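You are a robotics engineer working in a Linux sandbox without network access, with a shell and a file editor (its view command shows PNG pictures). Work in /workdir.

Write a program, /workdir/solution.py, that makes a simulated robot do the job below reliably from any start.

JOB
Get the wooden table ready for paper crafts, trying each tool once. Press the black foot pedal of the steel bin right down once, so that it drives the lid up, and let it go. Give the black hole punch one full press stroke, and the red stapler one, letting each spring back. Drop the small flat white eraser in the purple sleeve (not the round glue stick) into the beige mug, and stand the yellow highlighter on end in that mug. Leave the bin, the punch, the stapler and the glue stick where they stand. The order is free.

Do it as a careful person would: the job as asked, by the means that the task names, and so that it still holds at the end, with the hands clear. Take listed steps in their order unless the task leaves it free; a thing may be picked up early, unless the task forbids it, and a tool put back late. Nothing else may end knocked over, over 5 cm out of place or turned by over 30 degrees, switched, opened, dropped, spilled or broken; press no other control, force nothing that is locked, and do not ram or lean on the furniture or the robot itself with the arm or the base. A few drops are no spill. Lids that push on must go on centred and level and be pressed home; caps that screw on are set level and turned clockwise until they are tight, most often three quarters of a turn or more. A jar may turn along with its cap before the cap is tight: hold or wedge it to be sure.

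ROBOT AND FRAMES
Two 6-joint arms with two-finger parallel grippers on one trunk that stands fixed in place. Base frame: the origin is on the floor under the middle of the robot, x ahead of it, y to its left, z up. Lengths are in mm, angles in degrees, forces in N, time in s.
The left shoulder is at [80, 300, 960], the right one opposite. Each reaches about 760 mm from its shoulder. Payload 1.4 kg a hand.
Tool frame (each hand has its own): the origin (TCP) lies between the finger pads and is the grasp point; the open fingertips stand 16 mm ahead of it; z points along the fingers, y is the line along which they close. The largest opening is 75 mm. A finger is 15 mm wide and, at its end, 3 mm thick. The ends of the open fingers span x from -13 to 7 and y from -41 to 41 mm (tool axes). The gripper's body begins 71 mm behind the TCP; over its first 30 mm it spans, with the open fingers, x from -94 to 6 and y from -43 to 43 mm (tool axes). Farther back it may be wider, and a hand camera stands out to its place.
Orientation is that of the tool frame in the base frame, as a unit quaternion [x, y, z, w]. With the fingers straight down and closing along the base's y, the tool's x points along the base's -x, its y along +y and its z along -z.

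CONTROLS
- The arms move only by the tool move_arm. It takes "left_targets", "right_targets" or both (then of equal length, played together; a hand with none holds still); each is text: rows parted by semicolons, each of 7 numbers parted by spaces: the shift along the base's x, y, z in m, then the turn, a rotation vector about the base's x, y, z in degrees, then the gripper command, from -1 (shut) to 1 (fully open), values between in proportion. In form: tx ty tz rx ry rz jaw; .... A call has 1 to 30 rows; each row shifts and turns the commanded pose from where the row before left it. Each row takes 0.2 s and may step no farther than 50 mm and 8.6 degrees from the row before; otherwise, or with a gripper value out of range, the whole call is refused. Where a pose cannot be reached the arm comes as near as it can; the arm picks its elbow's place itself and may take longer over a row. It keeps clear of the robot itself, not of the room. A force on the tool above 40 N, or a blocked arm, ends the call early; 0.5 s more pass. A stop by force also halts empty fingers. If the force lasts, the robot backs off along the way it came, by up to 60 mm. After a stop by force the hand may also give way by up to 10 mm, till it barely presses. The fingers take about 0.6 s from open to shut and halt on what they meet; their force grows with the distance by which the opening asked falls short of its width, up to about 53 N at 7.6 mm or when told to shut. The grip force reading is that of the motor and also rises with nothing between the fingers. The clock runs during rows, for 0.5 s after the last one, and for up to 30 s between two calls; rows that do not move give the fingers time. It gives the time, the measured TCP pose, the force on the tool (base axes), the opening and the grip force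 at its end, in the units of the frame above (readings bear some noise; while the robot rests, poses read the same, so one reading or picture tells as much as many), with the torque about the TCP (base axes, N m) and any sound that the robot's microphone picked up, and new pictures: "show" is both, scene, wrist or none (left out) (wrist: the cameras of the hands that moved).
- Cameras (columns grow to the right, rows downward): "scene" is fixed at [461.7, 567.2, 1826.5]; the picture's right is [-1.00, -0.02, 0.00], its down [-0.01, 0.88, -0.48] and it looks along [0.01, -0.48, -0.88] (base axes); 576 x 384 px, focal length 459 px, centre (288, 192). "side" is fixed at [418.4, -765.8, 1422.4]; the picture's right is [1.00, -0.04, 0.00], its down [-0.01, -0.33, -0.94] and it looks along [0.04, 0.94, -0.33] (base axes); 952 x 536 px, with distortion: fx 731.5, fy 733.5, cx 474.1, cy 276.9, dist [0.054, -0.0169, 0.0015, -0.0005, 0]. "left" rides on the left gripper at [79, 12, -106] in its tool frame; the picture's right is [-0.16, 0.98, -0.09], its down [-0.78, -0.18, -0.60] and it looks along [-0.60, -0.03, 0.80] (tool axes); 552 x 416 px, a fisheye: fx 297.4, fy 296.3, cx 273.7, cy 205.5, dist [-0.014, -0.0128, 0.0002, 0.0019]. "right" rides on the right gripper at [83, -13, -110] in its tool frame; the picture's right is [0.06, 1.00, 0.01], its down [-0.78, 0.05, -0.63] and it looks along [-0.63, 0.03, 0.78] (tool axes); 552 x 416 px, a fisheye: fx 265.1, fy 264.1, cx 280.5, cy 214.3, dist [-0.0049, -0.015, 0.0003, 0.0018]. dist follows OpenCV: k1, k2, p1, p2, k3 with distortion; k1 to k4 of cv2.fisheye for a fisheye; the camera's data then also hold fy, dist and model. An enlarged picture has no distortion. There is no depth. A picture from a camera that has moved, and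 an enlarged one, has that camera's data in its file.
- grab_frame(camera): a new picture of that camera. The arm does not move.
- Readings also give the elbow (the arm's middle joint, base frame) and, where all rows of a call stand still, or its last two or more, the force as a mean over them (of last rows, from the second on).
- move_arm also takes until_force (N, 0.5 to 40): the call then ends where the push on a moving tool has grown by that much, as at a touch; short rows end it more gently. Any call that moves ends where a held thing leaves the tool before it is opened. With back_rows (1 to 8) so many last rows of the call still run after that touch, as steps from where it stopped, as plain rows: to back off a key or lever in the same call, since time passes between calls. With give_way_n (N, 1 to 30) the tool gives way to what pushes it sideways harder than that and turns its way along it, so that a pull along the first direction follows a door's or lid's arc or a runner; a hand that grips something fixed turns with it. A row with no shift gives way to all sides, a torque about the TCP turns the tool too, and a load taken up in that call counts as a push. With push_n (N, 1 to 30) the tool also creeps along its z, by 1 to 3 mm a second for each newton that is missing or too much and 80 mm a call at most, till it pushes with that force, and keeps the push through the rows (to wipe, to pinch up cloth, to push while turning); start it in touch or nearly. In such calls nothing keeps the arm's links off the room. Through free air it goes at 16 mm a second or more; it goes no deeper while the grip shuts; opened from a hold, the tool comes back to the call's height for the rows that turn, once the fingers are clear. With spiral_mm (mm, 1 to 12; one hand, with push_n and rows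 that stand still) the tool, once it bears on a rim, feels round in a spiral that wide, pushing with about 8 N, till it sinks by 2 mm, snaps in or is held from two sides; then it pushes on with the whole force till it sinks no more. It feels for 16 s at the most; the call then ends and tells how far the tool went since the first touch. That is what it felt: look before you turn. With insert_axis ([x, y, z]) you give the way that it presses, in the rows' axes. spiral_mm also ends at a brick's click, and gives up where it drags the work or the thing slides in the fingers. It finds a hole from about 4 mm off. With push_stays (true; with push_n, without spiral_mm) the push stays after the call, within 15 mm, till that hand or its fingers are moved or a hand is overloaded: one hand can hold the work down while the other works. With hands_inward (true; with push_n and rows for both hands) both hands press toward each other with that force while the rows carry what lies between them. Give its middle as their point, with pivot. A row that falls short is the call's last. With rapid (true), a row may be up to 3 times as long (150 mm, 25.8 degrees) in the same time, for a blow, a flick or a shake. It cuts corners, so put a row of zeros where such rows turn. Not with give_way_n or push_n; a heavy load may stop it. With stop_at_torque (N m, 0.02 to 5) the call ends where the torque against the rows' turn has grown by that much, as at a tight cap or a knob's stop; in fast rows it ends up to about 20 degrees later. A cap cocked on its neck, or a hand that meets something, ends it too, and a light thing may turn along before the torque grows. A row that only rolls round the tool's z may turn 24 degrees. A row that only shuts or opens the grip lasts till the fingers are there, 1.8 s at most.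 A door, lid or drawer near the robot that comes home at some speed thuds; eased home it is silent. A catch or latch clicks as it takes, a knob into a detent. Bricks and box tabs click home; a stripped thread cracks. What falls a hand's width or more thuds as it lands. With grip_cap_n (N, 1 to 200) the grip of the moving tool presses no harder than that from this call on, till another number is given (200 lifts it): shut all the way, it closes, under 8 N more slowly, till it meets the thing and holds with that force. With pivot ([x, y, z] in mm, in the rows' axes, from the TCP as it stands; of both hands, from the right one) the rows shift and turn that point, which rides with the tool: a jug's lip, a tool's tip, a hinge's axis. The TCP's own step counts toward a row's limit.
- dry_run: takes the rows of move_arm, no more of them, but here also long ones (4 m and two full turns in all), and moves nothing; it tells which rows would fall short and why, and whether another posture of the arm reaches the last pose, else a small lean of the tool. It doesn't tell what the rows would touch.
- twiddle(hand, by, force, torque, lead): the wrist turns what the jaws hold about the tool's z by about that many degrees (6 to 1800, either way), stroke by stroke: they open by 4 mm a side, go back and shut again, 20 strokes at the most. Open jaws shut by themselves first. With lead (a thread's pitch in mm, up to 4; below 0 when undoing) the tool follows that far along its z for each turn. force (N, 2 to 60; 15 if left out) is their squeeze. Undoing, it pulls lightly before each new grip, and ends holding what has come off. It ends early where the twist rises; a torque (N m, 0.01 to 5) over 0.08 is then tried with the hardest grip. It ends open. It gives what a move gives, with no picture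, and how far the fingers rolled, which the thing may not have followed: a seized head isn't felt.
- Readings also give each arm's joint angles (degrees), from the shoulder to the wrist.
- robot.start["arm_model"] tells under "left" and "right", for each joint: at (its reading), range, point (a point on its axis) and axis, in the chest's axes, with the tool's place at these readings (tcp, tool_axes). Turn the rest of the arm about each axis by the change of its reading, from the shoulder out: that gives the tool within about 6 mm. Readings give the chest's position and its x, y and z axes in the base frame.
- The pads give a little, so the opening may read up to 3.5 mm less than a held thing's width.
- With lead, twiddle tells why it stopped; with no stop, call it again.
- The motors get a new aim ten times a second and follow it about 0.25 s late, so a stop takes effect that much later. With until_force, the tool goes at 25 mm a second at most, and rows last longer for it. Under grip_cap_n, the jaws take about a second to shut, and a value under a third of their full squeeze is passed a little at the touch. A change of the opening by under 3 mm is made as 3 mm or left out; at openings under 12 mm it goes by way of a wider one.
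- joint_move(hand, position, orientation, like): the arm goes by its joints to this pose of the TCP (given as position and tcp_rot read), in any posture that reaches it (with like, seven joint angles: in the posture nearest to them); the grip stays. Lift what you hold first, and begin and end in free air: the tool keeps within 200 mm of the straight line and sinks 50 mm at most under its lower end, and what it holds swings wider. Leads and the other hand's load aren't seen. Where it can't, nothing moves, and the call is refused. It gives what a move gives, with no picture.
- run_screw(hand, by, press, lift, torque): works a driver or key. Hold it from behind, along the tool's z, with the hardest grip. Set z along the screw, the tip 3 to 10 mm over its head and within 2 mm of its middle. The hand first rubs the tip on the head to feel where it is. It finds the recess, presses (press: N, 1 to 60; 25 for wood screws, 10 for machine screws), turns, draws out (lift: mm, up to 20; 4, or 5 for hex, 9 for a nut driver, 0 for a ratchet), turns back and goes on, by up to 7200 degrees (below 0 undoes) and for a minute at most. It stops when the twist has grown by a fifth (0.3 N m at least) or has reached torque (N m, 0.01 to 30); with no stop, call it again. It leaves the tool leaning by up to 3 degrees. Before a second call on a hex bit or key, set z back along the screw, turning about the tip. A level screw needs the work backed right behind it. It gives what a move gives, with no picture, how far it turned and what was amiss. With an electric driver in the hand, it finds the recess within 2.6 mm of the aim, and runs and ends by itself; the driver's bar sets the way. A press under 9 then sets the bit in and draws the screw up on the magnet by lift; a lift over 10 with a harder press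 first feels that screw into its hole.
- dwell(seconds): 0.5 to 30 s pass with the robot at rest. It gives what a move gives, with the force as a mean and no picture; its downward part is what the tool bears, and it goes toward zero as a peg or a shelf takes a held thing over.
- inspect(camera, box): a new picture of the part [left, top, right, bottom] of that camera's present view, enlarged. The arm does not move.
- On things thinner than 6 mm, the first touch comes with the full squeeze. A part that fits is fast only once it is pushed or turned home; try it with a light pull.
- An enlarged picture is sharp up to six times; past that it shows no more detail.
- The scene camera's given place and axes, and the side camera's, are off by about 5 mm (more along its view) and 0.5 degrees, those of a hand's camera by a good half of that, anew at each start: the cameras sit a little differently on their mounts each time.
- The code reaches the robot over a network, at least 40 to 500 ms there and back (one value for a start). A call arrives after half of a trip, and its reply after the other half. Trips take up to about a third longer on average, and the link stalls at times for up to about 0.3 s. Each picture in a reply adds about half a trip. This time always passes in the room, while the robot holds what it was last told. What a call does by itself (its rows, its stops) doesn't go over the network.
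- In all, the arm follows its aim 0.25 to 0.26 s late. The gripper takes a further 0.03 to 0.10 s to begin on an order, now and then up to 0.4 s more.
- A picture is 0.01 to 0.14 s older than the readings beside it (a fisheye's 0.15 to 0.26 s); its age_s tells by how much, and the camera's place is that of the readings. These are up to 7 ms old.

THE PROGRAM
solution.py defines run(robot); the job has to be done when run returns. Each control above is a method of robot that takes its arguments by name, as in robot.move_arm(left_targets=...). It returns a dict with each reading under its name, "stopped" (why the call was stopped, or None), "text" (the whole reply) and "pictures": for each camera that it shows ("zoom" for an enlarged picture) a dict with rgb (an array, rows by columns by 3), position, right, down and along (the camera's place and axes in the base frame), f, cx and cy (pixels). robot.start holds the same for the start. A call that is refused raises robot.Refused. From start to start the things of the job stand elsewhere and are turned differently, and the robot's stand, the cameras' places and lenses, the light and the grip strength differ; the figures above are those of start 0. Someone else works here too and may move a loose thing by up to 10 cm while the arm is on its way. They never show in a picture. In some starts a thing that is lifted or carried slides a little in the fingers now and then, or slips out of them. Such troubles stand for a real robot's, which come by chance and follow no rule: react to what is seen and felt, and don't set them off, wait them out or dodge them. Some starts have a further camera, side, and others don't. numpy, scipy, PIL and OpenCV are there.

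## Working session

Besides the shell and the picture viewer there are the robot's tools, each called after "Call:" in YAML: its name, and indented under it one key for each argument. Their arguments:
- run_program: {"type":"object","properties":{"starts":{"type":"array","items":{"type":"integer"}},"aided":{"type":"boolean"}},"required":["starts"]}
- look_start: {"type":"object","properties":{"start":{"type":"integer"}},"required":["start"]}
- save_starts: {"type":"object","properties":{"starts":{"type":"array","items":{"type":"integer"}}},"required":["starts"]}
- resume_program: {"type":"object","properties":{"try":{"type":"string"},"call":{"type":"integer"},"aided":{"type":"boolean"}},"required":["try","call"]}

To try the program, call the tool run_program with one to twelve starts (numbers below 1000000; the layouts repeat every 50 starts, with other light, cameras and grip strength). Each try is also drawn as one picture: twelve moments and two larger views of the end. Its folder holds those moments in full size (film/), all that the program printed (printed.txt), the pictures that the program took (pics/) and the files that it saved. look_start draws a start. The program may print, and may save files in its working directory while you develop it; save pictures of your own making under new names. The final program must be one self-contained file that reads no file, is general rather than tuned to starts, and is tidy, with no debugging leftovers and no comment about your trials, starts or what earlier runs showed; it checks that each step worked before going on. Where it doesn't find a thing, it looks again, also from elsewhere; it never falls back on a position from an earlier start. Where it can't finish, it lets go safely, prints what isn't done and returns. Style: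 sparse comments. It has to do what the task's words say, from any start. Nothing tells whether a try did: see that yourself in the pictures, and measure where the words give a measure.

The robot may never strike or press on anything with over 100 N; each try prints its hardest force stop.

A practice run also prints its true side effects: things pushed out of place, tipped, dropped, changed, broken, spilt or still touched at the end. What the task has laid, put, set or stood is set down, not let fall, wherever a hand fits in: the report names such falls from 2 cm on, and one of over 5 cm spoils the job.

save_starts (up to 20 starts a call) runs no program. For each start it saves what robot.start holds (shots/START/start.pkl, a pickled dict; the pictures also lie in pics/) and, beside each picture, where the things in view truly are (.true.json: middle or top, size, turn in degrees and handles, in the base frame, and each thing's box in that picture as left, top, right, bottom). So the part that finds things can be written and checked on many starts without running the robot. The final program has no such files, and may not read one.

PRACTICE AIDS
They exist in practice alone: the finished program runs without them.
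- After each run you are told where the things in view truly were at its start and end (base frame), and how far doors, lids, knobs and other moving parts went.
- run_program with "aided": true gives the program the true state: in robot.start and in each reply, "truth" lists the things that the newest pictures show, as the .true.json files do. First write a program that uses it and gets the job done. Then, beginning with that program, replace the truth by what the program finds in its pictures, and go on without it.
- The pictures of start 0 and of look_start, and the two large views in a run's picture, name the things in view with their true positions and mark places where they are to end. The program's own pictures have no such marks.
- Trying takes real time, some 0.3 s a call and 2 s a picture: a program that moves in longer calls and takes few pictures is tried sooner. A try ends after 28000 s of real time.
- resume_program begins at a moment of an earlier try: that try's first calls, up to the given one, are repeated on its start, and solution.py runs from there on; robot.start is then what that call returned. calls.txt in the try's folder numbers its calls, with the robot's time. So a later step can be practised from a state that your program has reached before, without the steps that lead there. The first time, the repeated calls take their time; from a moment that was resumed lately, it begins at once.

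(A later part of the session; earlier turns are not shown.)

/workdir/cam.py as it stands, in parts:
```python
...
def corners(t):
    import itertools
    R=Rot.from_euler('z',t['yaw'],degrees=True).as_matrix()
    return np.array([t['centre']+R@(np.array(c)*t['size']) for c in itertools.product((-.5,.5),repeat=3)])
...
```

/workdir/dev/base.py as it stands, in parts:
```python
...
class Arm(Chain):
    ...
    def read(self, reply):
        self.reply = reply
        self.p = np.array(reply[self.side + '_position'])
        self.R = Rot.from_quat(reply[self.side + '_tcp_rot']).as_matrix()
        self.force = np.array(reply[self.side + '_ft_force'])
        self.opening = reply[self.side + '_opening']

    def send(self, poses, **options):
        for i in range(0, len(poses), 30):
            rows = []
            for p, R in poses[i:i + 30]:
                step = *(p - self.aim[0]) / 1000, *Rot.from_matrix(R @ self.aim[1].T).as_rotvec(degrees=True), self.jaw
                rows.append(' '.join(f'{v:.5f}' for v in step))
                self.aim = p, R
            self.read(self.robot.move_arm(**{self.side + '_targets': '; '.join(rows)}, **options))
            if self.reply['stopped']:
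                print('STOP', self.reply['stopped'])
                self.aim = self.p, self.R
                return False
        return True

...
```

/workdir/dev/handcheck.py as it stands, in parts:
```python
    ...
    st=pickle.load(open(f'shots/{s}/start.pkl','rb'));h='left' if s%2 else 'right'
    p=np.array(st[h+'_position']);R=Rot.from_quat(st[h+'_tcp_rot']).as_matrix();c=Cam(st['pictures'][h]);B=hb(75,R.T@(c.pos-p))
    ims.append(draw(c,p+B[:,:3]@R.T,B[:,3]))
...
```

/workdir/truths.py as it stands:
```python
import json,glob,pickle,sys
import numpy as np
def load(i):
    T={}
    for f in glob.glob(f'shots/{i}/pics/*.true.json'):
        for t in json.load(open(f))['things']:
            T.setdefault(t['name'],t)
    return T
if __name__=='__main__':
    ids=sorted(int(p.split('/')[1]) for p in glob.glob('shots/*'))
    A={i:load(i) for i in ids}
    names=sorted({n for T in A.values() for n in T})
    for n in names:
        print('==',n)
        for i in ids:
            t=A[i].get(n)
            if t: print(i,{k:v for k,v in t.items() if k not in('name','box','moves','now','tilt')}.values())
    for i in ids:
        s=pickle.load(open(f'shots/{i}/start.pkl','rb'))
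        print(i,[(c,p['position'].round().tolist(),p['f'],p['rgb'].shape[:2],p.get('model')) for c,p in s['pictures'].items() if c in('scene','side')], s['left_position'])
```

```bash
cd /workdir && cat > src/10_head.py <<'E'
"""Press the pedal, the punch and the stapler, and put the eraser and the highlighter into the mug.

Outlines of simple solid models are matched to all pictures in one least-squares fit, which gives the
things' places, the table's height and the errors of the cameras and joints together. Units: mm, rad, N.
"""
import itertools
from collections import namedtuple

import cv2
import numpy as np
from scipy.linalg import block_diag
from scipy.ndimage import map_coordinates
from scipy.spatial import ConvexHull
from scipy.spatial.transform import Rotation

UP = np.array([0., 0., 1.])
DEG = np.pi / 180


class Trouble(Exception):
    """A step did not work."""


def turn(axis, angle):
    angle = np.asarray(angle, float)
    i, j = (axis + 1) % 3, (axis + 2) % 3
    R = np.zeros(angle.shape + (3, 3))
    R[..., axis, axis] = 1
    R[..., i, i] = R[..., j, j] = np.cos(angle)
    R[..., j, i] = np.sin(angle)
    R[..., i, j] = -np.sin(angle)
    return R


def angle_between(A, B):
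    return np.arccos(np.clip(((A * B).sum((-1, -2)) - 1) / 2, -1, 1))


def length(v):
    return np.sqrt(np.square(v).sum(-1))


def unit(v):
    return v / (length(v)[..., None] + 1e-12)


def grid(*axes):
    return np.stack(np.meshgrid(*axes, indexing='ij'), -1).reshape(-1, len(axes)).astype(float)


def disc_grid(radius, step):
    axis = step * np.arange(-int(radius / step), int(radius / step) + 1)
    points = grid(axis, axis)
    return points[length(points) <= radius]


class Block(namedtuple('Block', 'x y yaw a b corner top wall', defaults=[0])):
    """An upright prism with rounded corners, or a tube if it has a wall."""

    def gap(self, points):
        dx, dy = points[..., 0] - self.x, points[..., 1] - self.y
        u = np.abs(dx * np.cos(self.yaw) + dy * np.sin(self.yaw)) - self.a + self.corner
        v = np.abs(dy * np.cos(self.yaw) - dx * np.sin(self.yaw)) - self.b + self.corner
        side = corner_distance(u, v) - self.corner
        if self.wall:
            side = np.maximum(side, -side - self.wall)
        return corner_distance(side, points[..., 2] - self.top)


def corner_distance(u, v):
    return np.sqrt(np.maximum(u, 0) ** 2 + np.maximum(v, 0) ** 2) + np.minimum(np.maximum(u, v), 0)


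E
cat > src/20_shapes.py <<'E'
# Shapes: the origin lies on the table; x points to the handle, the pedal or the free end.

def slab(x0, x1, half, z0, z1, corner=0.):
    arc = np.linspace(0, np.pi / 2, min(10, int(corner / 3) + 1))
    rim = np.c_[(x1 - x0) / 2 - corner * (1 - np.cos(arc)), half - corner * (1 - np.sin(arc))]
    return np.array([((x0 + x1) / 2 + i * x, j * y, z) for x, y in rim for i, j, z in grid((-1, 1), (-1, 1), (z0, z1))])


def drum(radius, z0, z1):
    return slab(-radius, radius, radius, z0, z1, radius)


def rod(x0, x1, radius, height):
    return drum(radius, x0, x1)[:, ::-1] + height * UP


def mirrored(*corners):
    return np.r_[corners, np.multiply(corners, [1, -1, 1])]


class Part:
    """A convex piece of one colour."""

    def __init__(self, colour, corners, wall=0):
        self.colour, self.corners, self.wall = colour, corners, wall
        self.planes = np.unique(ConvexHull(corners).equations.round(4), axis=0)
        self.middle, self.half = (corners.min(0) + corners.max(0)) / 2, np.ptp(corners, axis=0) / 2
        self.rounding = (self.half[:2].sum() - np.abs(corners - self.middle)[:, :2].sum(1).max()) / (2 - 2 ** .5)


class Shape:
    """The first part is the one that must be seen; the spot is the patch of colour that is searched for."""

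    def __init__(self, name, spot, *parts, size_error=.01):
        self.name, self.spot, self.parts, self.size_error = name, spot, parts, size_error
        self.radius = max(length(part.corners[:, :2]).max() for part in parts)


Spot = namedtuple('Spot', 'colour x z width ring', defaults=[0])

ERASER, HIGHLIGHTER, MUG, STAPLER, PUNCH, BIN = 'eraser', 'highlighter', 'mug', 'stapler', 'hole punch', 'bin'
GLUE, NAPKINS = 'glue stick', 'napkin holder'
MUG_RIM, MUG_FLOOR = 100, 5
SHAPES = [
    Shape(STAPLER, Spot('red', 5, 46, 22),
          Part('red', mirrored((67, 9, 44.5), (67, 9, 55.5), (60, 17, 47), (58, 16, 55), (50, 8, 60.5), (10, 18, 52),
                               (10, 10, 59), (-30, 10, 52.5), (-66, 17, 28), (-68, 17, 37), (-71, 8, 41), (-71, 10, 25))),
          Part('dark', slab(-74.5, 73.5, 18, 1, 7, 10)), Part('dark', slab(-68, -40, 11.5, 9, 25)), size_error=.04),
    Shape(HIGHLIGHTER, Spot('yellow', 4, 9, 16),
          Part('yellow', rod(-52, 60, 8.5, 8.5)), Part('cream', rod(-61, -52, 7.9, 8.5))),
    Shape(ERASER, Spot('purple', -11, 7, 13),
          Part('purple', slab(-28.5, 7, 11.2, 0, 12)), Part('cream', slab(7, 31, 10.8, 0, 11.5))),
    Shape(MUG, Spot('pale', 0, MUG_RIM, 30),
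          Part('pale', drum(49.5, MUG_RIM, MUG_RIM + 1), wall=5), Part('cream', drum(50, 3, MUG_RIM), wall=5),
          Part('cream', slab(75.5, 86, 4.5, 30, 78)), Part('cream', slab(50, 77, 4.5, 78, 85)),
          Part('cream', slab(50, 77, 4.5, 24, 30))),
    Shape(BIN, Spot('dark', 0, 12, 9, 124),
          Part('dark', slab(126, 174, 46, 35, 44, 12)), Part('dark', drum(124.5, 0, 24)), Part(None, drum(122, 24, 375)),
          Part(None, slab(110, 146, 35, 345, 370))),
    Shape(PUNCH, Spot('dark', 0, 32, 38),
          Part('dark', mirrored((44, 48, 62.5), (43, 48.5, 69), (21.5, 51, 62.5), (-5, 50.5, 53), (-32, 48.5, 36.5),
                                (-30.5, 49, 35))),
          Part('dark', slab(-49, 48.5, 53, 1, 15, 8)), Part('dark', slab(-40.5, -10, 47.5, 15, 35)), size_error=.04),
    Shape(GLUE, Spot('purple', 0, 78, 15), Part('purple', drum(12, 61, 97)), Part('cream', drum(12.5, 0, 58)),
          size_error=.05),
    Shape(GLUE, Spot('purple', 30, 12, 15), Part('purple', rod(12, 48, 12, 12.5)), Part('cream', rod(-49, 10, 12.5, 12.5)),
          size_error=.05),
    Shape(NAPKINS, Spot('pale', 0, 90, 55), Part('pale', slab(-80, 80, 27, 0, 178, 9)), size_error=.05),
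]


E
cat > src/30_arm.py <<'E'
# Arms. The joints are azimuth, shoulder, elbow, and the wrist's pitch, yaw and roll.

UPPER_ARM, FOREARM, WRIST = 264., np.array([245., 0., 60.]), 74.
WRIST_IN_TOOL = np.array([-44., 0., -166.3])
TOOL_AXES = turn(1, np.pi / 2)
TIP = np.array([0., 0., 16.])
WIDEST = 75
STIFFNESS = np.array([80., 80., 80., 10., 10., 10.]) * 1000
LOWEST = np.array([-140, -60, 22, -88, -88, -118]) * DEG
HIGHEST = np.array([140, 118, 175, 88, 88, 118]) * DEG
PARKED = np.array([0, -35, 120, 55, 0, 0]) * DEG
TRUNK = [Block(0, 0, 0, 130, 410, 0, 910), Block(-60, 0, 0, 60, 60, 60, 2000)]

# The hand as balls (x, y, z, radius) in the tool frame; a finger's y counts from its pad.
FINGER = np.array([(-1, 2, 11, 5), (0, 3, 1, 7), (-11, 3, 0, 7), (-2, 5, -12, 9), (-20, 4, -12, 9), (-3, 8, -25, 11),
                   (-18, 7, -25, 10), (-33, 6, -26, 10), (-5, 13, -39, 14), (-26, 12, -39, 13), (-45, 9, -40, 12),
                   (-7, 18, -55, 17), (-32, 17, -55, 16), (-57, 14, -55, 15), (-80, 12, -68, 14)], float)
PALM = np.r_[grid((-10, -44, -78), (-28, 0, 28), [-76], [17]), grid([-44], [0], (-95, -130, -165), [33])]
NOTHING = np.zeros((0, 4))


class Arm:
    """Poses and joint angles are true ones: what is read, plus the offsets that the pictures reveal."""

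    def __init__(self, robot, side):
        self.robot, self.side = robot, side
        self.root = np.array([60., 300. if side == 'left' else -300., 960.])
        self.offsets = np.zeros(6)
        self.load = NOTHING
        self.read(robot.start)
        self.command, self.jaws = self.reading, self.opening
        p, R = self.pose(self.reading)
        self.camera = (robot.start['pictures'][side]['position'] - p) @ R
        self.bracket = np.array([(*self.camera + [7, 0, -9] + t * ([-20, 0, -125] - self.camera), radius)
                                 for t, radius in ((0, 17), (.25, 10), (.5, 10), (.75, 10))])

    @property
    def q(self):
        return self.reading + self.offsets

    @property
    def aim(self):
        return self.command + self.offsets

    def links(self, q):
        A = turn(2, q[..., 0])
        shoulder = self.root + 20 * A[..., 0]
        elbow = shoulder + UPPER_ARM * (A @ turn(1, q[..., 1]))[..., 2]
        B = A @ turn(1, q[..., 1] + q[..., 2] - np.pi / 2)
        knuckle = elbow + B @ FOREARM
        C = B @ turn(1, q[..., 3])
        wrist = knuckle + WRIST * C[..., 0]
        R = C @ turn(2, q[..., 4]) @ turn(0, q[..., 5]) @ TOOL_AXES
        return wrist - R @ WRIST_IN_TOOL, R, [wrist + 65 * C[..., 2], *np.linspace(knuckle, elbow, 5)]

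    def pose(self, q):
        return self.links(q)[:2]

    def joints(self, p, R):
        wrist = p + R @ WRIST_IN_TOOL - self.root
        azimuth = np.arctan2(wrist[..., 1], wrist[..., 0])
        M = turn(2, -azimuth) @ R @ TOOL_AXES.T
        pitch = np.arctan2(-M[..., 2, 0], M[..., 0, 0])
        yaw = np.arcsin(np.clip(M[..., 1, 0], -1, 1))
        roll = np.arctan2(-M[..., 1, 2], M[..., 1, 1])
        r = length(wrist[..., :2]) - 20 - WRIST * np.cos(pitch)
        z = wrist[..., 2] + WRIST * np.sin(pitch)
        fore = length(FOREARM)
        bend = np.arccos(np.clip((r * r + z * z - UPPER_ARM ** 2 - fore ** 2) / (2 * UPPER_ARM * fore), -1, 1))
        shoulder = np.arctan2(r, z) - np.arctan2(fore * np.sin(bend), UPPER_ARM + fore * np.cos(bend))
        elbow = bend + np.arctan2(FOREARM[2], FOREARM[0])
        return np.stack([azimuth, shoulder, elbow, pitch - shoulder - elbow + np.pi / 2, yaw, roll], -1)

    def strained(self, q, force):
        """The aim at which the joints' springs press the fingertips with this force."""
        here, beside = (p + R @ TIP for p, R in (self.pose(q[..., None, :] + d * np.eye(6)) for d in (0, 1e-4)))
        return q + (beside - here) / 1e-4 @ force / STIFFNESS

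    def slack(self, q):
        return np.minimum(q - self.offsets - LOWEST, HIGHEST + self.offsets - q).min(-1) / DEG

    def orientations(self, point):
        azimuth = np.arctan2(point[1] - self.root[1], point[0] - self.root[0])
        pitch, yaw, roll = grid(range(0, 101, 5), range(-60, 61, 10), range(-120, 121, 15)).T * DEG
        return turn(2, azimuth) @ turn(1, pitch) @ turn(2, yaw) @ turn(0, roll) @ TOOL_AXES

    def balls(self, q, opening, load=NOTHING):
        finger = FINGER + [0, opening / 2, 0, 0]
        hand = np.r_[finger, finger * [1, -1, 1, 1], PALM, self.bracket, load]
        p, R, forearm = self.links(q)
        centres = np.concatenate([p[..., None, :] + hand[:, :3] @ R.swapaxes(-1, -2), np.stack(forearm, -2)], -2)
        return centres, np.r_[hand[:, 3], [48] * len(forearm)]

    def room(self, q, blocks, opening, load=NOTHING, touched=()):
        """The least gap to the blocks; toward the fingertips, less of a gap to the touched ones is enough."""
        centres, radii = self.balls(q, opening, load)
        grace = np.maximum(20 - length(centres - centres[..., :1, :]) / 6, 0)
        grace[..., len(FINGER):2 * len(FINGER)] = grace[..., :len(FINGER)]
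        gaps = np.full(centres.shape[:-1], np.inf)
        for block, extra in [(block, 0) for block in blocks] + [(block, grace) for block in touched]:
            gaps = np.minimum(gaps, block.gap(centres) + extra)
        return (gaps - radii).min(-1)

    def awkwardness(self, ways, blocks, opening, load=NOTHING, touched=()):
        """A cost for each way (stations by ways by joints), infinite where it is out of reach or too tight."""
        slack = self.slack(ways).min(0)
        cost = 2 * np.maximum(10 - slack, 0) + 3 * np.abs(ways[-1, :, 4:]).sum(1)
        cost[slack < 2] = np.inf
        able = np.isfinite(cost)
        if able.any():
            room = self.room(ways[:, able], blocks, opening, load, touched).min(0)
            cost[able] += np.where(room > 2, np.maximum(20 - room, 0) ** 2 / 4, np.inf)
        return cost

    def read(self, reply):
        R = Rotation.from_quat(reply[self.side + '_tcp_rot']).as_matrix()
        self.reading = self.joints(np.array(reply[self.side + '_position']), R)
        self.opening = reply[self.side + '_opening']

    def rest(self, seconds):
        self.read(self.robot.dwell(seconds=seconds))

    def follow(self, *stations, step=40, **options):
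        """Moves the aim through these joint angles, by at most so many mm a row."""
        commands = [self.command]
        for station in stations:
            way = np.linspace(commands[-1], station - self.offsets, 600)
            p, R = self.pose(way)
            effort = np.maximum(length(np.diff(p, axis=0)) / step, angle_between(R[1:], R[:-1]) / (step * .19 * DEG))
            effort = np.r_[0, np.cumsum(effort + 1e-9)]
            commands += list(way[np.searchsorted(effort, np.linspace(0, effort[-1], int(effort[-1]) + 2)[1:])])
        p, R = self.pose(np.array(commands))
        turns = Rotation.from_matrix(R[1:] @ R[:-1].swapaxes(1, 2)).as_rotvec() / DEG
        rows = [' '.join(f'{v:.6f}' for v in (*shift / 1000, *twist, min(2 * self.jaws / WIDEST - 1, 1)))
                for shift, twist in zip(np.diff(p, axis=0), turns)]
        for first in range(0, len(rows), 30):
            reply = self.robot.move_arm(**{self.side + '_targets': '; '.join(rows[first:first + 30])}, **options)
            self.read(reply)
            self.command = self.reading if reply['stopped'] else commands[min(first + 30, len(rows))]
            if reply['stopped']:
                raise Trouble(f'the {self.side} arm stopped ({reply["stopped"]})')

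    def shift(self, by, step=15):
        p, R = self.pose(self.aim)
        stations = self.joints(np.linspace(p, p + by, int(length(by) / (.9 * step)) + 2)[1:], R)
        self.follow(*np.clip(stations, LOWEST + self.offsets, HIGHEST + self.offsets), step=step)

    def slide_to(self, goal, step=15):
        """Goes straight to the goal, making up for the present lag behind the aim."""
        self.shift(goal - self.pose(self.q)[0], step)

    def sink_to(self, goal, most=10):
        """Goes to a goal below, and aims up to so much deeper while the tool stays above it."""
        self.slide_to(goal, 10)
        for _ in range(3):
            miss = goal - self.pose(self.q)[0]
            miss = np.clip(miss, [-4, -4, -most], [4, 4, 0])
            if length(miss) < 1.5:
                break
            most += miss[2]
            self.shift(miss, 6)

    def grip(self, opening, **options):
        self.jaws = opening
        self.follow(self.aim, self.aim, **options)

    def travel(self, goal, blocks):
        """Goes through free air, by way of one more posture if the direct way is too tight."""
        start, opening = self.aim, max(self.jaws, self.opening)
        ends = self.room(np.array([start, goal]), blocks, opening, self.load)
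        vias = np.random.default_rng(0).normal(size=(1500, 6)) * np.linspace(0, .9, 1500)[:, None] + (start + goal) / 2
        vias = vias[self.slack(vias) >= min(2, self.slack(start), self.slack(goal)) - .01]
        detour = length(vias - start) + length(vias - goal)
        detour += length(self.pose(vias)[0] - self.pose((start + goal) / 2)[0]) / 200
        for margin in (25, 12):
            for batch in np.array_split(vias[np.argsort(detour)], 20):
                ways = np.r_[np.linspace(start, batch, 20), np.linspace(batch, goal, 20)]
                p = self.pose(ways)[0]
                needed = np.minimum(ends[0] - 2 + length(p - p[0]) / 8, ends[1] - 2 + length(p - p[-1]) / 8)
                free = (self.room(ways, blocks, opening, self.load) >= np.minimum(needed, margin)).all(0)
                if free.any():
                    return self.follow(batch[free.argmax()], goal)
        raise Trouble(f'the {self.side} arm has no free way')


E
```

```text
(no output)
```

```bash
cd /workdir && python3 - <<'E'
from truths import load
import numpy as np,pickle
o=[]
for i in range(38):
    T=load(i);s=pickle.load(open(f'shots/{i}/start.pkl','rb'));c=s['pictures']['scene']
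    m=c['position']+c['along']*(900-c['position'][2])/c['along'][2]
    g=np.mean([T[k]['centre'] for k in('eraser','highlighter','stapler arm','hole punch lever','trash can pedal')],0)
    o.append(f"{i}:{(g-m)[:2].round().astype(int).tolist()}")
    if s['left_position'][2]>900 or abs(s['right_position'][2]-885)>9: print(i,s['left_position'],s['right_position'],s['left_joint angles'],s['right_joint angles'])
print(' '.join(o))
E
```

```text
15 [306.0, 300.3, 1032.9] [238.2, -461.2, 1034.1] [0.3, 4.8, 0.0, 87.4, 87.6, 90.4, -0.3] [-36.2, 1.3, 0.0, 90.8, 87.6, 89.6, -36.0]
18 [306.0, 299.0, 1033.2] [237.1, -463.3, 1034.6] [0.0, 4.8, 0.0, 87.4, 87.6, 89.6, -0.3] [-36.2, 1.3, 0.0, 90.8, 87.4, 90.4, -36.0]
21 [306.4, 300.7, 1032.6] [237.9, -460.4, 1033.2] [-0.3, 4.9, 0.0, 87.5, 87.4, 89.7, -0.3] [-36.2, 1.5, 0.0, 90.9, 87.7, 89.5, -35.8]
0:[97, 62] 1:[129, 69] 2:[68, -346] 3:[93, 50] 4:[174, 77] 5:[116, 115] 6:[-18, -33] 7:[130, 83] 8:[96, -263] 9:[119, 50] 10:[82, 42] 11:[119, 70] 12:[-11, 201] 13:[20, -12] 14:[-36, -245] 15:[-121, -136] 16:[64, 184] 17:[27, -59] 18:[158, 67] 19:[50, 180] 20:[-40, 122] 21:[265, -22] 22:[-109, 99] 23:[31, 107] 24:[100, 45] 25:[79, -54] 26:[22, 150] 27:[58, -159] 28:[-20, -71] 29:[50, 121] 30:[36, 54] 31:[96, 14] 32:[118, 73] 33:[153, 74] 34:[78, 85] 35:[4, -26] 36:[127, 137] 37:[66, -61]
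```

```bash
cd /workdir && cat > src/40_view.py <<'E'
# Pictures.

COLOURS = ['red', 'purple', 'yellow', 'dark', 'cream', 'pale']
Outline = namedtuple('Outline', 'points normals colours parts')


def colour_maps(rgb):
    """How much of each colour a pixel has, scaled so that a thing stands out from the wood by 1 or more."""
    r, g, b = np.moveaxis(cv2.GaussianBlur(rgb.astype(np.float32), (0, 0), .7), 2, 0)
    light = np.maximum(np.maximum(r, g), b) + 40
    return np.vstack([np.clip(((r - g - .7 * abs(g - b)) / light - .12) / .16, 0, 3),
                      np.clip((np.minimum(b - g, 2.5 * (r - g)) / light - .02) / .16, 0, 3),
                      np.clip((g - b - abs(r - g)) / (light + 100) / .09, 0, 3),
                      -np.log(np.maximum(r + abs(r - b), 25) + 30) / .27,
                      np.log(np.maximum(3 * g - r - b, 0) + 30) / .14,
                      (2 * b - r) / (light + 20) / .12])


def sample(image, pixels):
    return cv2.remap(image, pixels.astype(np.float32), None, cv2.INTER_LINEAR, borderValue=np.nan)


def axes_across(ray):
    first = unit(np.cross(ray, [.001, .002, 1]))
    return np.array([first, np.cross(unit(ray), first)])


def pierces(part, eye, points, beyond, grown):
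    """Whether the rays from the eye to the points, lengthened by the factor beyond, meet the part."""
    rate = (points - eye) @ part.planes[:, :3].T + 1e-9
    crossing = (grown - part.planes[:, :3] @ eye - part.planes[:, 3]) / rate
    return np.where(rate < 0, crossing, 0).max(1) < np.where(rate > 0, crossing, beyond).min(1)


class View:
    """A picture with its camera. Pictures from one place share a station."""

    def __init__(self, picture, station):
        self.station = station
        self.maps = colour_maps(picture['rgb'])
        self.height, self.width = picture['rgb'].shape[:2]
        self.focal = np.array([picture['f'], picture.get('fy', picture['f'])])
        self.centre = np.array([picture['cx'], picture['cy']]) - .5
        self.fisheye, self.dist = picture.get('model') == 'fisheye', picture.get('dist', np.zeros(5))
        self.eye = np.array(picture['position'], float)
        self.axes = Rotation.from_matrix(np.c_[picture['right'], picture['down'], picture['along']]).as_matrix()
        self.blind = np.full((self.height, self.width), np.nan, np.float32)
        self.blind[2:-2, 2:-2] = 0
        if self.fisheye:
            rows, columns = np.indices(self.blind.shape)
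            self.blind[np.hypot(columns - self.centre[0], rows - self.centre[1]) > .99 * self.focal[0]] = np.nan

    def project(self, points):
        x, y, z = np.moveaxis((points - self.eye) @ self.axes, -1, 0)
        if self.fisheye:
            r = np.hypot(x, y) + 1e-9
            angle = np.arctan2(r, z)
            gain = angle / r * np.polyval([*self.dist[::-1], 1], np.minimum(angle, 1.3) ** 2)
            return np.stack([x * gain, y * gain], -1) * self.focal + self.centre
        k1, k2, p1, p2, k3 = self.dist
        x, y = x / np.maximum(z, 20), y / np.maximum(z, 20)
        r = np.minimum(x * x + y * y, 1.5)
        gain = np.polyval([k3, k2, k1, 1], r) + 2 * (p1 * y + p2 * x)
        return np.stack([x * gain + p2 * r, y * gain + p1 * r], -1) * self.focal + self.centre

    def grain(self, point):
        """A pixel's width at this point."""
        return length(point - self.eye) / self.focal[0]

    def blot(self, mask, loop):
        cv2.fillPoly(mask, [np.clip(self.project(loop), -1e4, 1e4).round().astype(np.int32)], np.nan)

    def hide_balls(self, centres, radii):
        circle = turn(2, np.arange(0, 360, 20) * DEG)[:, 0, :2]
        for centre, radius in zip(centres, radii):
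            ray = centre - self.eye
            if ray @ self.axes[:, 2] > radius + 25:
                self.blot(self.blind, centre + (radius + 4 + length(ray) / 70) * circle @ axes_across(ray))

    def rim(self, corners, spacing):
        """Points along the outline of a convex body as seen from here, and their outward normals."""
        middle, rays = corners.mean(0), corners - self.eye
        ahead = middle - self.eye
        flat = rays @ axes_across(ahead).T * (ahead @ ahead / (rays @ ahead))[:, None]
        loop = cv2.convexHull(flat.astype(np.float32), returnPoints=False).ravel()
        loop = np.r_[loop, loop[0]]
        way = np.r_[0, np.cumsum(length(np.diff(flat[loop], axis=0)))]
        share, side = np.modf(np.interp(np.arange(spacing / 2, way[-1], spacing), way, np.arange(len(way))))
        start, end = corners[loop[side.astype(int)]], corners[loop[side.astype(int) + 1]]
        points = start + share[:, None] * (end - start)
        normals = unit(np.cross(end - start, points - self.eye))
        return points, normals * np.sign(((points - middle) * normals).sum(1))[:, None]

    def outline(self, shape, origin, axes, spacing=4):
        """The rims of a shape's parts, less what other parts hide or continue in the same colour."""
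        inverse = np.linalg.inv(axes).T
        eye, pieces = (self.eye - origin) @ inverse, []
        for number, part in enumerate(shape.parts):
            if not part.colour:
                continue
            points, normals = self.rim(origin + part.corners @ axes.T, spacing)
            shown = np.ones(len(points), bool)
            for other in shape.parts:
                if other is not part and other.colour == part.colour:
                    shown &= ~pierces(other, eye, (points + 1.5 * normals - origin) @ inverse, 9, 0)
                elif other is not part:
                    shown &= ~pierces(other, eye, (points - origin) @ inverse, 1, -1)
            count = shown.sum()
            pieces.append((points[shown], normals[shown], np.full(count, COLOURS.index(part.colour)),
                           np.full(count, number)))
        return Outline(*map(np.concatenate, zip(*pieces)))

    def colour(self, colours, pixels, blind):
        return sample(self.maps, pixels + np.multiply.outer(colours, [0, self.height])) + sample(blind, pixels)

    def contrast(self, outline, blind, width, shifts=np.zeros((1, 2))):
        """For each shift in pixels and each point of the outline: 1 at a clear edge, 0 at none, NaN if unseen."""
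        if not len(outline.points):
            return np.zeros((len(shifts), 0))
        width = max(width, 1.6 * self.grain(outline.points[0]))
        inner, outer = (self.colour(outline.colours, self.project(outline.points + d * outline.normals) + shifts[:, None],
                                    blind) for d in (-width, width))
        return np.clip(inner - outer, -.3, 1)

    def slide(self, outline, blind, reach, width):
        """The evidence for the outline where it fits best within reach, and the shift in pixels to there."""
        if not len(outline.points):
            return 0., np.zeros(2)
        grain = self.grain(outline.points[0])
        shifts = disc_grid(reach, max(width, 1.2 * grain))
        evidence = np.nansum(self.contrast(outline, blind, width, shifts / grain) - .35, 1)
        best = np.argmax(evidence - .15 * np.abs(evidence) * (length(shifts) / reach) ** 2)
        return evidence[best], shifts[best] / grain

    def edges(self, outline, blind, shift, reach):
        """How far outside each point the picture's edge lies, and how strong it is."""
        grain = self.grain(outline.points[0])
        step = max(grain, 1) / 4
        across = np.arange(-int(2 * reach / step) - 5, int(2 * reach / step) + 6) * step
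        pixels = self.project(outline.points + across[:, None, None] * outline.normals) + shift
        profile = self.colour(outline.colours, pixels, blind)
        fall = np.nan_to_num(profile[:-10] - profile[10:]) * np.exp(-(across[5:-5, None] / reach) ** 2 / 4)
        peak = np.maximum(fall - .7 * fall.max(0), 0) + 1e-9
        return across[5:-5] @ peak / peak.sum(0), np.clip(fall.max(0), 0, 1) * np.isfinite(profile[len(across) // 2])

    def displaced(self, points, shift):
        """The points, moved across their rays so that they show so many pixels farther."""
        across = axes_across(points.mean(0) - self.eye)
        slopes = self.project(points[:, None] + across) - self.project(points)[:, None]
        return points + (shift @ np.linalg.inv(slopes)) @ across


E
cat > src/50_scene.py <<'E'
# What is known of the table and the things on it.

WORK_AREA = np.stack(np.meshgrid(np.arange(-150., 1150, 4), np.arange(-1100., 1100, 4), indexing='ij'), -1)
JOINT_ERROR = np.array([1, 1.5, 2, 2, 1.5, 2]) * DEG
Sighting = namedtuple('Sighting', 'view thing points planes weights noise')


def twist_error(shift, degrees):
    return [shift] * 3 + [degrees * DEG] * 3


def twisted(p, R, twist):
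    return p + R @ twist[:3], R @ cv2.Rodrigues(twist[3:])[0]


class Thing:
    """A shape with its place: x, y, yaw and scale."""

    def __init__(self, shape, place):
        self.shape, self.place, self.columns = shape, np.array(place, float), None

    def frame(self, table):
        return np.r_[self.place[:2], table], turn(2, self.place[2]) * self.place[3]

    def point(self, table, x=0., z=0.):
        origin, axes = self.frame(table)
        return origin + axes @ [x, 0, z]

    def blocks(self, table):
        yaw, scale = self.place[2:]
        return [Block(*self.point(table, part.middle[0])[:2], yaw, *scale * part.half[:2], scale * part.rounding,
                      table + scale * (part.middle[2] + part.half[2]), part.wall) for part in self.shape.parts]


class Scene:
    def __init__(self, arms):
        self.arms = arms
        self.state, self.prior, self.firmness, self.covariance = np.zeros(0), np.zeros(0), *np.zeros((2, 0, 0))
        self.table_column = self.unknown([30], [900])
        self.joint_columns = {arm: self.unknown(JOINT_ERROR) for arm in arms}
        self.mount_columns = {arm.side: self.unknown(twist_error(2.5, .3)) for arm in arms}
        self.mount_columns.update({camera: self.unknown(twist_error(5, .4)) for camera in ('scene', 'side')})
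        self.things, self.views, self.sightings = {}, [], []

    @property
    def table(self):
        return self.state[0]

    def unknown(self, errors, guess=None):
        guess = np.zeros(len(errors)) if guess is None else guess
        self.state, self.prior = np.r_[self.state, guess], np.r_[self.prior, guess]
        self.firmness = block_diag(self.firmness, np.diag(1 / np.square(errors)))
        self.covariance = block_diag(self.covariance, np.diag(np.square(errors)))
        return np.arange(len(self.state) - len(errors), len(self.state))

    def table_block(self):
        return Block(0, 0, 0, 5000, 5000, 0, self.table)

    def blocks(self, but=None):
        return [block for name, thing in self.things.items() if name != but for block in thing.blocks(self.table)]

    def forget_views(self):
        for view in self.views:
            view.maps = view.blind = None
        self.views = []

    def add_view(self, camera, picture):
        arm = next((arm for arm in self.arms if arm.side == camera), None)
        view = View(picture, (camera, *np.round(picture['position'] / 40)))
        view.arm, view.columns, view.mount = arm, self.mount_columns[camera], (view.eye, view.axes)
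        if arm:
            p, R = arm.pose(arm.reading)
            view.reading, view.mount = arm.reading, ((view.eye - p) @ R, R.T @ view.axes)
            view.columns = np.r_[view.columns, self.joint_columns[arm], self.unknown(twist_error(1.2, .2))]
        self.place_camera(view)
        for arm in self.arms:
            view.hide_balls(*arm.balls(arm.q, arm.opening))
        self.views.append(view)
        return view

    def place_camera(self, view):
        """Sets the camera's pose from the state, and its shift and turn for a change in each unknown."""
        values = self.state[view.columns]
        if view.arm:
            p, R = view.arm.pose(view.reading + values[6:12] + 1e-5 * np.eye(7, 6))
            eye, axes = twisted(*view.mount, values[:6] + values[12:])
            eyes, view.axes = p + R @ eye, R[-1] @ axes
            view.eye = eyes[-1]
            by_joints = np.c_[eyes[:6] - view.eye, Rotation.from_matrix(R[:6] @ R[-1].T).as_rotvec()].T / 1e-5
            view.slopes = np.c_[block_diag(view.axes, view.axes), by_joints, block_diag(view.axes, view.axes)]
        else:
            view.eye, view.axes = twisted(*view.mount, values)
            view.slopes = block_diag(view.axes, view.axes)

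    def set_state(self, state):
        self.state = state
        for arm in self.arms:
            arm.offsets = state[self.joint_columns[arm]]
        for view in {*self.views, *(sighting.view for sighting in self.sightings)}:
            self.place_camera(view)
        for thing in {sighting.thing for sighting in self.sightings}:
            thing.place = state[thing.columns]

    def misfit(self, view, thing, points, normals):
        """The points' distances from planes through the eye, their slopes, and the unknowns these belong to."""
        rays, arms = points - view.eye, points - thing.point(self.table)
        slopes = np.c_[normals[:, 2], np.c_[-normals, np.cross(normals, rays)] @ view.slopes]
        columns = np.r_[self.table_column, view.columns]
        if thing.columns is not None:
            slopes = np.c_[slopes, normals[:, :2], np.cross(arms, normals)[:, 2], (arms * normals).sum(1)]
            columns = np.r_[columns, thing.columns]
        return (rays * normals).sum(1), slopes, columns

    def solve(self, patience):
        for outlier in patience:
            matrix, pull = self.firmness.copy(), self.firmness @ (self.prior - self.state)
            for view, thing, points, planes, weights, noise in self.sightings:
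                origin, axes = thing.frame(self.table)
                misfit, slopes, columns = self.misfit(view, thing, origin + points @ axes.T, planes @ view.axes.T)
                weighted = slopes.T * weights / (noise ** 2 + (misfit / outlier) ** 2)
                matrix[np.ix_(columns, columns)] += weighted @ slopes
                pull[columns] -= weighted @ misfit
            self.covariance = np.linalg.inv(matrix)
            self.set_state(self.state + self.covariance @ pull)

    def doubt(self, view, thing):
        """How far from where it is expected the thing may show in this view."""
        point = thing.point(self.table)
        _, slopes, columns = self.misfit(view, thing, np.array([point, point]), axes_across(point - view.eye))
        return min(45, 3 + 2.5 * np.sqrt(np.trace(slopes @ self.covariance[np.ix_(columns, columns)] @ slopes.T)))

    def blind_to(self, view, thing):
        """The view's mask, with the things that stand before this one."""
        blind = view.blind.copy()
        for name, other in self.things.items():
            if name != thing.shape.name and length(other.place[:2] - view.eye[:2]) < length(thing.place[:2] - view.eye[:2]):
                origin, axes = other.frame(self.table)
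                for part in other.shape.parts:
                    points, normals = view.rim(origin + part.corners @ axes.T, 6)
                    view.blot(blind, points + 3 * normals)
        return blind

    def in_view(self, view, thing):
        point = thing.point(self.table, z=thing.shape.spot.z)
        margin = thing.shape.radius / view.grain(point)
        pixel = view.project(point)
        return (pixel > -margin).all() and (pixel < [view.width + margin, view.height + margin]).all()

    def grade(self, outline, contrast):
        """How much of an outline shows, and how well that part of it matches."""
        shown = np.isfinite(contrast)
        return shown.sum() / max(len(outline.points), 20), np.nansum(contrast) / max(shown.sum(), 1)

    def sight(self, view, thing, search):
        """Measures the thing's edges in this view, after a search nearby if asked."""
        self.sightings = [s for s in self.sightings if s.view is not view or s.thing is not thing]
        if not self.in_view(view, thing):
            return
        origin, axes = thing.frame(self.table)
        outline, blind, grain = view.outline(thing.shape, origin, axes), self.blind_to(view, thing), view.grain(origin)
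        shift = view.slide(outline, blind, self.doubt(view, thing), 3)[1] if search else np.zeros(2)
        share, match = self.grade(outline, view.contrast(outline, blind, 3, shift[None]))
        if share > .25 and match > .45:
            outward, strength = view.edges(outline, blind, shift, (2.5 if search else 1.2) + grain / 2)
            rays = unit(view.displaced(outline.points + outward[:, None] * outline.normals, shift) - view.eye)
            planes = unit(outline.normals - rays * (rays * outline.normals).sum(1)[:, None]) @ view.axes
            weights = strength ** 2 * min(.25, 12 / (strength ** 2).sum())
            points = (outline.points - origin) @ np.linalg.inv(axes).T
            self.sightings.append(Sighting(view, thing, points, planes, weights, .6 + .4 * grain))

    def fit(self, views, things):
        for search, patience in ((True, (30, 6, 2)), (True, (6, 2)), (False, (2, 1.5))):
            for view, thing in itertools.product(views, things):
                self.sight(view, thing, search)
            self.solve(patience)

    def verdict(self, view, thing):
        """Whether the view shows the thing's main part in its place: yes 1, no -1, can't tell 0."""
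        if not self.in_view(view, thing):
            return 0
        outline = view.outline(thing.shape, *thing.frame(self.table))
        outline = Outline(*(field[outline.parts == 0] for field in outline))
        share, match = self.grade(outline, view.contrast(outline, self.blind_to(view, thing), 3))
        return int(share > .35 and match > .55) - int(share > .6 and match < .35)

    def places(self, shape, count):
        """Where on the table the views agree best that the shape's spot of colour lies."""
        spot = shape.spot
        points = np.dstack([WORK_AREA, np.full(WORK_AREA.shape[:2], self.table + spot.z)])
        span = np.arange(-int((spot.ring + 4 * spot.width) / 4), int((spot.ring + 4 * spot.width) / 4) + 1) * 4.
        off = (np.hypot(*np.meshgrid(span, span)) - spot.ring) / spot.width
        kernels = [kernel / kernel.sum() for kernel in (np.exp(-off ** 2), np.exp(-off ** 2 / 6))]
        votes = np.zeros(points.shape[:2], np.float32)
        for view in self.views:
            colour = view.colour(COLOURS.index(spot.colour), view.project(points), view.blind)
            layers = np.dstack([np.nan_to_num(colour), np.isfinite(colour)]).astype(np.float32)
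            inner, outer = (cv2.filter2D(layers, -1, kernel) for kernel in kernels)
            vote = (inner[..., 0] - inner[..., 1] * outer[..., 0] / np.maximum(outer[..., 1], .01)).clip(0, 1)
            ahead = view.eye + view.axes[:, 2] * (300 if view.arm else 1000)
            blur = int(self.doubt(view, Thing(shape, [*ahead[:2], 0, 1])) / 6) * 2 + 1
            votes += .3 * vote + cv2.dilate(vote, cv2.getStructuringElement(cv2.MORPH_ELLIPSE, (blur, blur)))
        votes[np.min([length(WORK_AREA - arm.root[:2]) for arm in self.arms], 0) > 1000] = 0
        for block in TRUNK + self.blocks(but=shape.name):
            votes[block._replace(top=2000, wall=0).gap(points) < 10 + spot.ring] = 0
        places = []
        while len(places) < count and votes.max() > 0:
            places.append(WORK_AREA.reshape(-1, 2)[votes.argmax()])
            votes[length(WORK_AREA - places[-1]) < 60] = 0
        return places

    def guess(self, shape, place):
        """The evidence for the shape with its spot near this place, and the thing turned as fits best."""
        upright = Thing(shape, [*place, 0, 1])
        views = [(view, self.blind_to(view, upright), 12 + self.doubt(view, upright))
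                 for view in self.views if self.in_view(view, upright)]

        def evidence(yaw, width):
            thing = Thing(shape, [*place - shape.spot.x * turn(2, yaw)[:2, 0], yaw, 1])
            outlines = (view.outline(shape, *thing.frame(self.table), 7) for view, _, _ in views)
            return sum(max(view.slide(outline, blind, reach, width)[0], 0)
                       for outline, (view, blind, reach) in zip(outlines, views)), thing

        step = min(14 / shape.radius, 20 * DEG)
        coarse = sorted(np.arange(0, 2 * np.pi, step), key=lambda yaw: -evidence(yaw, 5)[0])[:3]
        return max((evidence(yaw + change * step, 3) for yaw in coarse for change in (-1 / 3, 0, 1 / 3)),
                   key=lambda pair: pair[0])

    def adopt(self, thing):
        """Fits a guessed thing to the views, and keeps it if it shows from two stations."""
        thing.columns = self.unknown([12, 12, .15, thing.shape.size_error], thing.place)
        before = self.state, self.covariance, self.sightings
        self.fit(self.views, [thing])
        verdicts = [self.verdict(view, thing) for view in self.views]
        if len({view.station for view, verdict in zip(self.views, verdicts) if verdict > 0}) > 1 and sum(verdicts) > 0:
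            self.things[thing.shape.name] = thing
            return True
        state, self.covariance, self.sightings = before
        self.set_state(state)
        return False

    def find(self, name):
        shapes = [shape for shape in SHAPES if shape.name == name]
        rivals = [shape for shape in SHAPES if shape.spot.colour == shapes[0].spot.colour == 'purple' or shape in shapes]
        for places in itertools.zip_longest(*(self.places(shape, 3) for shape in shapes)):
            for place in (place for place in places if place is not None):
                thing = max((self.guess(shape, place) for shape in rivals), key=lambda pair: pair[0])[1]
                if thing.shape.name == name and self.adopt(thing):
                    return True
        return False


E
cat > src/60_job.py <<'E'
# The job.

CLEAR_SIGHT = unit(np.array([-.35, 0, .94]))
NEEDED = [STAPLER, HIGHLIGHTER, ERASER, MUG, BIN, PUNCH]


class Workshop:
    def __init__(self, robot):
        self.robot = robot
        self.arms = [Arm(robot, side) for side in ('left', 'right')]
        self.scene = Scene(self.arms)
        self.fixed = [camera for camera in ('scene', 'side') if camera in robot.start['pictures']]
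        self.random = np.random.default_rng(0)

    def obstacles(self, arm, but=None):
        blocks = TRUNK + self.scene.blocks(but)
        for other in self.arms:
            if other is not arm:
                blocks.append(Block(other.root[0] + 80, other.root[1], 0, 230, 70, 50, 2000))
        if BIN not in self.scene.things:
            blocks.append(Block(*arm.root[:2], 0, 5000, 5000, 5000, 2000, 4590))
        return blocks

    def travel(self, arm, goal):
        arm.travel(goal, self.obstacles(arm) + [self.scene.table_block()])

    def park(self, arm):
        if length(arm.command - PARKED) > .01:
            self.travel(arm, PARKED + arm.offsets)

    def picture(self, camera):
        return self.scene.add_view(camera, self.robot.grab_frame(camera=camera)['pictures'][camera])

    def viewpoint(self, arm, point, steepness=1):
        """A free posture in which the hand's camera looks down at the point from a new side."""
        q = self.random.uniform(LOWEST + 6 * DEG, HIGHEST - 6 * DEG, (20000, 6)) * [0, 1, 1, 1, .7, 1]
        p, R = arm.pose(q)
        eye, ahead = p + R @ arm.camera, R @ CLEAR_SIGHT
        distance = (eye[:, 2] - point[2]) / np.maximum(-ahead[:, 2], .01)
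        met, wanted = eye + distance[:, None] * ahead - arm.root, point - arm.root
        q[:, 0] = np.arctan2(wanted[1], wanted[0]) - np.arctan2(met[:, 1], met[:, 0])
        cost = distance / 150 + 3 * steepness * ahead[:, 2] + .25 * length(q - arm.aim)
        useful = (abs(length(met[:, :2]) - length(wanted[:2])) < 25) & (distance > 170) & (arm.slack(q) > 4)
        useful &= np.minimum(eye[:, 0], p[:, 0]) > arm.root[0] + 150
        q, cost = q[useful], cost[useful]
        p, R = arm.pose(q)
        for view in self.scene.views:
            cost += 1.5 * np.exp(-(length(p + R @ arm.camera - view.eye) / 120) ** 2)
        roof = self.scene.table_block()._replace(top=self.scene.table + 70)
        cost[arm.room(q, self.obstacles(arm) + [roof], arm.jaws, arm.load) < 40] = np.inf
        return q[cost.argmin()] if np.isfinite(cost).any() else None

    def look_at(self, arm, point, steepness=1):
        posture = self.viewpoint(arm, point, steepness)
        if posture is not None:
            self.travel(arm, posture)
        arm.rest(.8)
        return self.picture(arm.side)

    def survey(self):
        scene = self.scene
        for arm in self.arms:
            arm.shift(max(1010 - arm.pose(arm.aim)[0][2], 1) * UP, 40)
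            arm.follow(PARKED)
        for camera in self.fixed:
            self.picture(camera)
        spots = [place for shape in SHAPES[:4] for place in scene.places(shape, 1)]
        middle = np.r_[np.median(spots, axis=0), scene.table]
        for arm in sorted(self.arms, key=lambda arm: -length(middle - arm.root)):
            if length(middle - arm.root) < 850:
                for share in (0, .2, -.1):
                    self.look_at(arm, middle + [0, 2 * share * arm.root[1], 0])
                self.park(arm)
E
cat > dev/logger.py <<'E'


import pickle
LOG = dict(views=[], truth={})
_add = Scene.add_view
def _logged(self, camera, picture):
    pic = dict(picture); pic['rgb'] = cv2.imencode('.png', picture['rgb'])[1]
    LOG['views'].append((camera, pic, [(a.reading.copy(), a.opening) for a in self.arms], dict(LOG['truth']), len(self.views)))
    return _add(self, camera, picture)
Scene.add_view = _logged

class Spy:
    def __init__(s, r):
        s.r = r; s.start = r.start; s.Refused = r.Refused; s.note(r.start); LOG['start'] = r.start
    def note(s, reply):
        LOG['truth'].update({t['name']: t for t in reply.get('truth') or []})
        LOG['last'] = reply
        return reply
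    def __getattr__(s, k):
        return lambda **kw: s.note(getattr(s.r, k)(**kw))
E
cat > dev/exp4.py <<'E'
def run(robot):
    w = Workshop(Spy(robot))
    try:
        w.survey()
    finally:
        pickle.dump(LOG, open('log.pkl', 'wb'))
E
cat src/*.py dev/logger.py dev/exp4.py > solution.py
cat > dev/fake.py <<'E'
import pickle,numpy as np
from scipy.spatial.transform import Rotation as Rot
class Fake:
    class Refused(Exception): pass
    def __init__(s,i):
        s.start=pickle.load(open(f'shots/{i}/start.pkl','rb'));s.now={k:v for k,v in s.start.items() if k!='pictures'};s.calls=0;s.rows=0
    def move_arm(s,**kw):
        s.calls+=1
        for h in('left','right'):
            if h+'_targets' in kw:
                rows=np.array([r.split() for r in kw[h+'_targets'].split(';')],float);assert len(rows)<=30
                for r in rows:
                    s.rows+=1
                    assert np.linalg.norm(r[:3])<=.05 and np.linalg.norm(r[3:6])<=8.6 and abs(r[6])<=1,r
                    s.now[h+'_position']=s.now[h+'_position']+r[:3]*1000
                    s.now[h+'_tcp_rot']=(Rot.from_rotvec(r[3:6],degrees=True)*Rot.from_quat(s.now[h+'_tcp_rot'])).as_quat()
                    s.now[h+'_opening']=(r[6]+1)*37.5
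        return dict(s.now)
    def dwell(s,seconds): return dict(s.now)
    def grab_frame(s,camera): return dict(pictures={camera:s.start['pictures'][camera]})
E
cd /workdir && python3 - <<'E'
import sys;sys.path[:0]=['.','dev']
from fake import Fake
import solution,time,os
t=time.time();f=Fake(1);solution.run(f);print(time.time()-t,f.calls,f.rows);os.remove('log.pkl')
E
```

```text
1.1849534511566162 12 116
```

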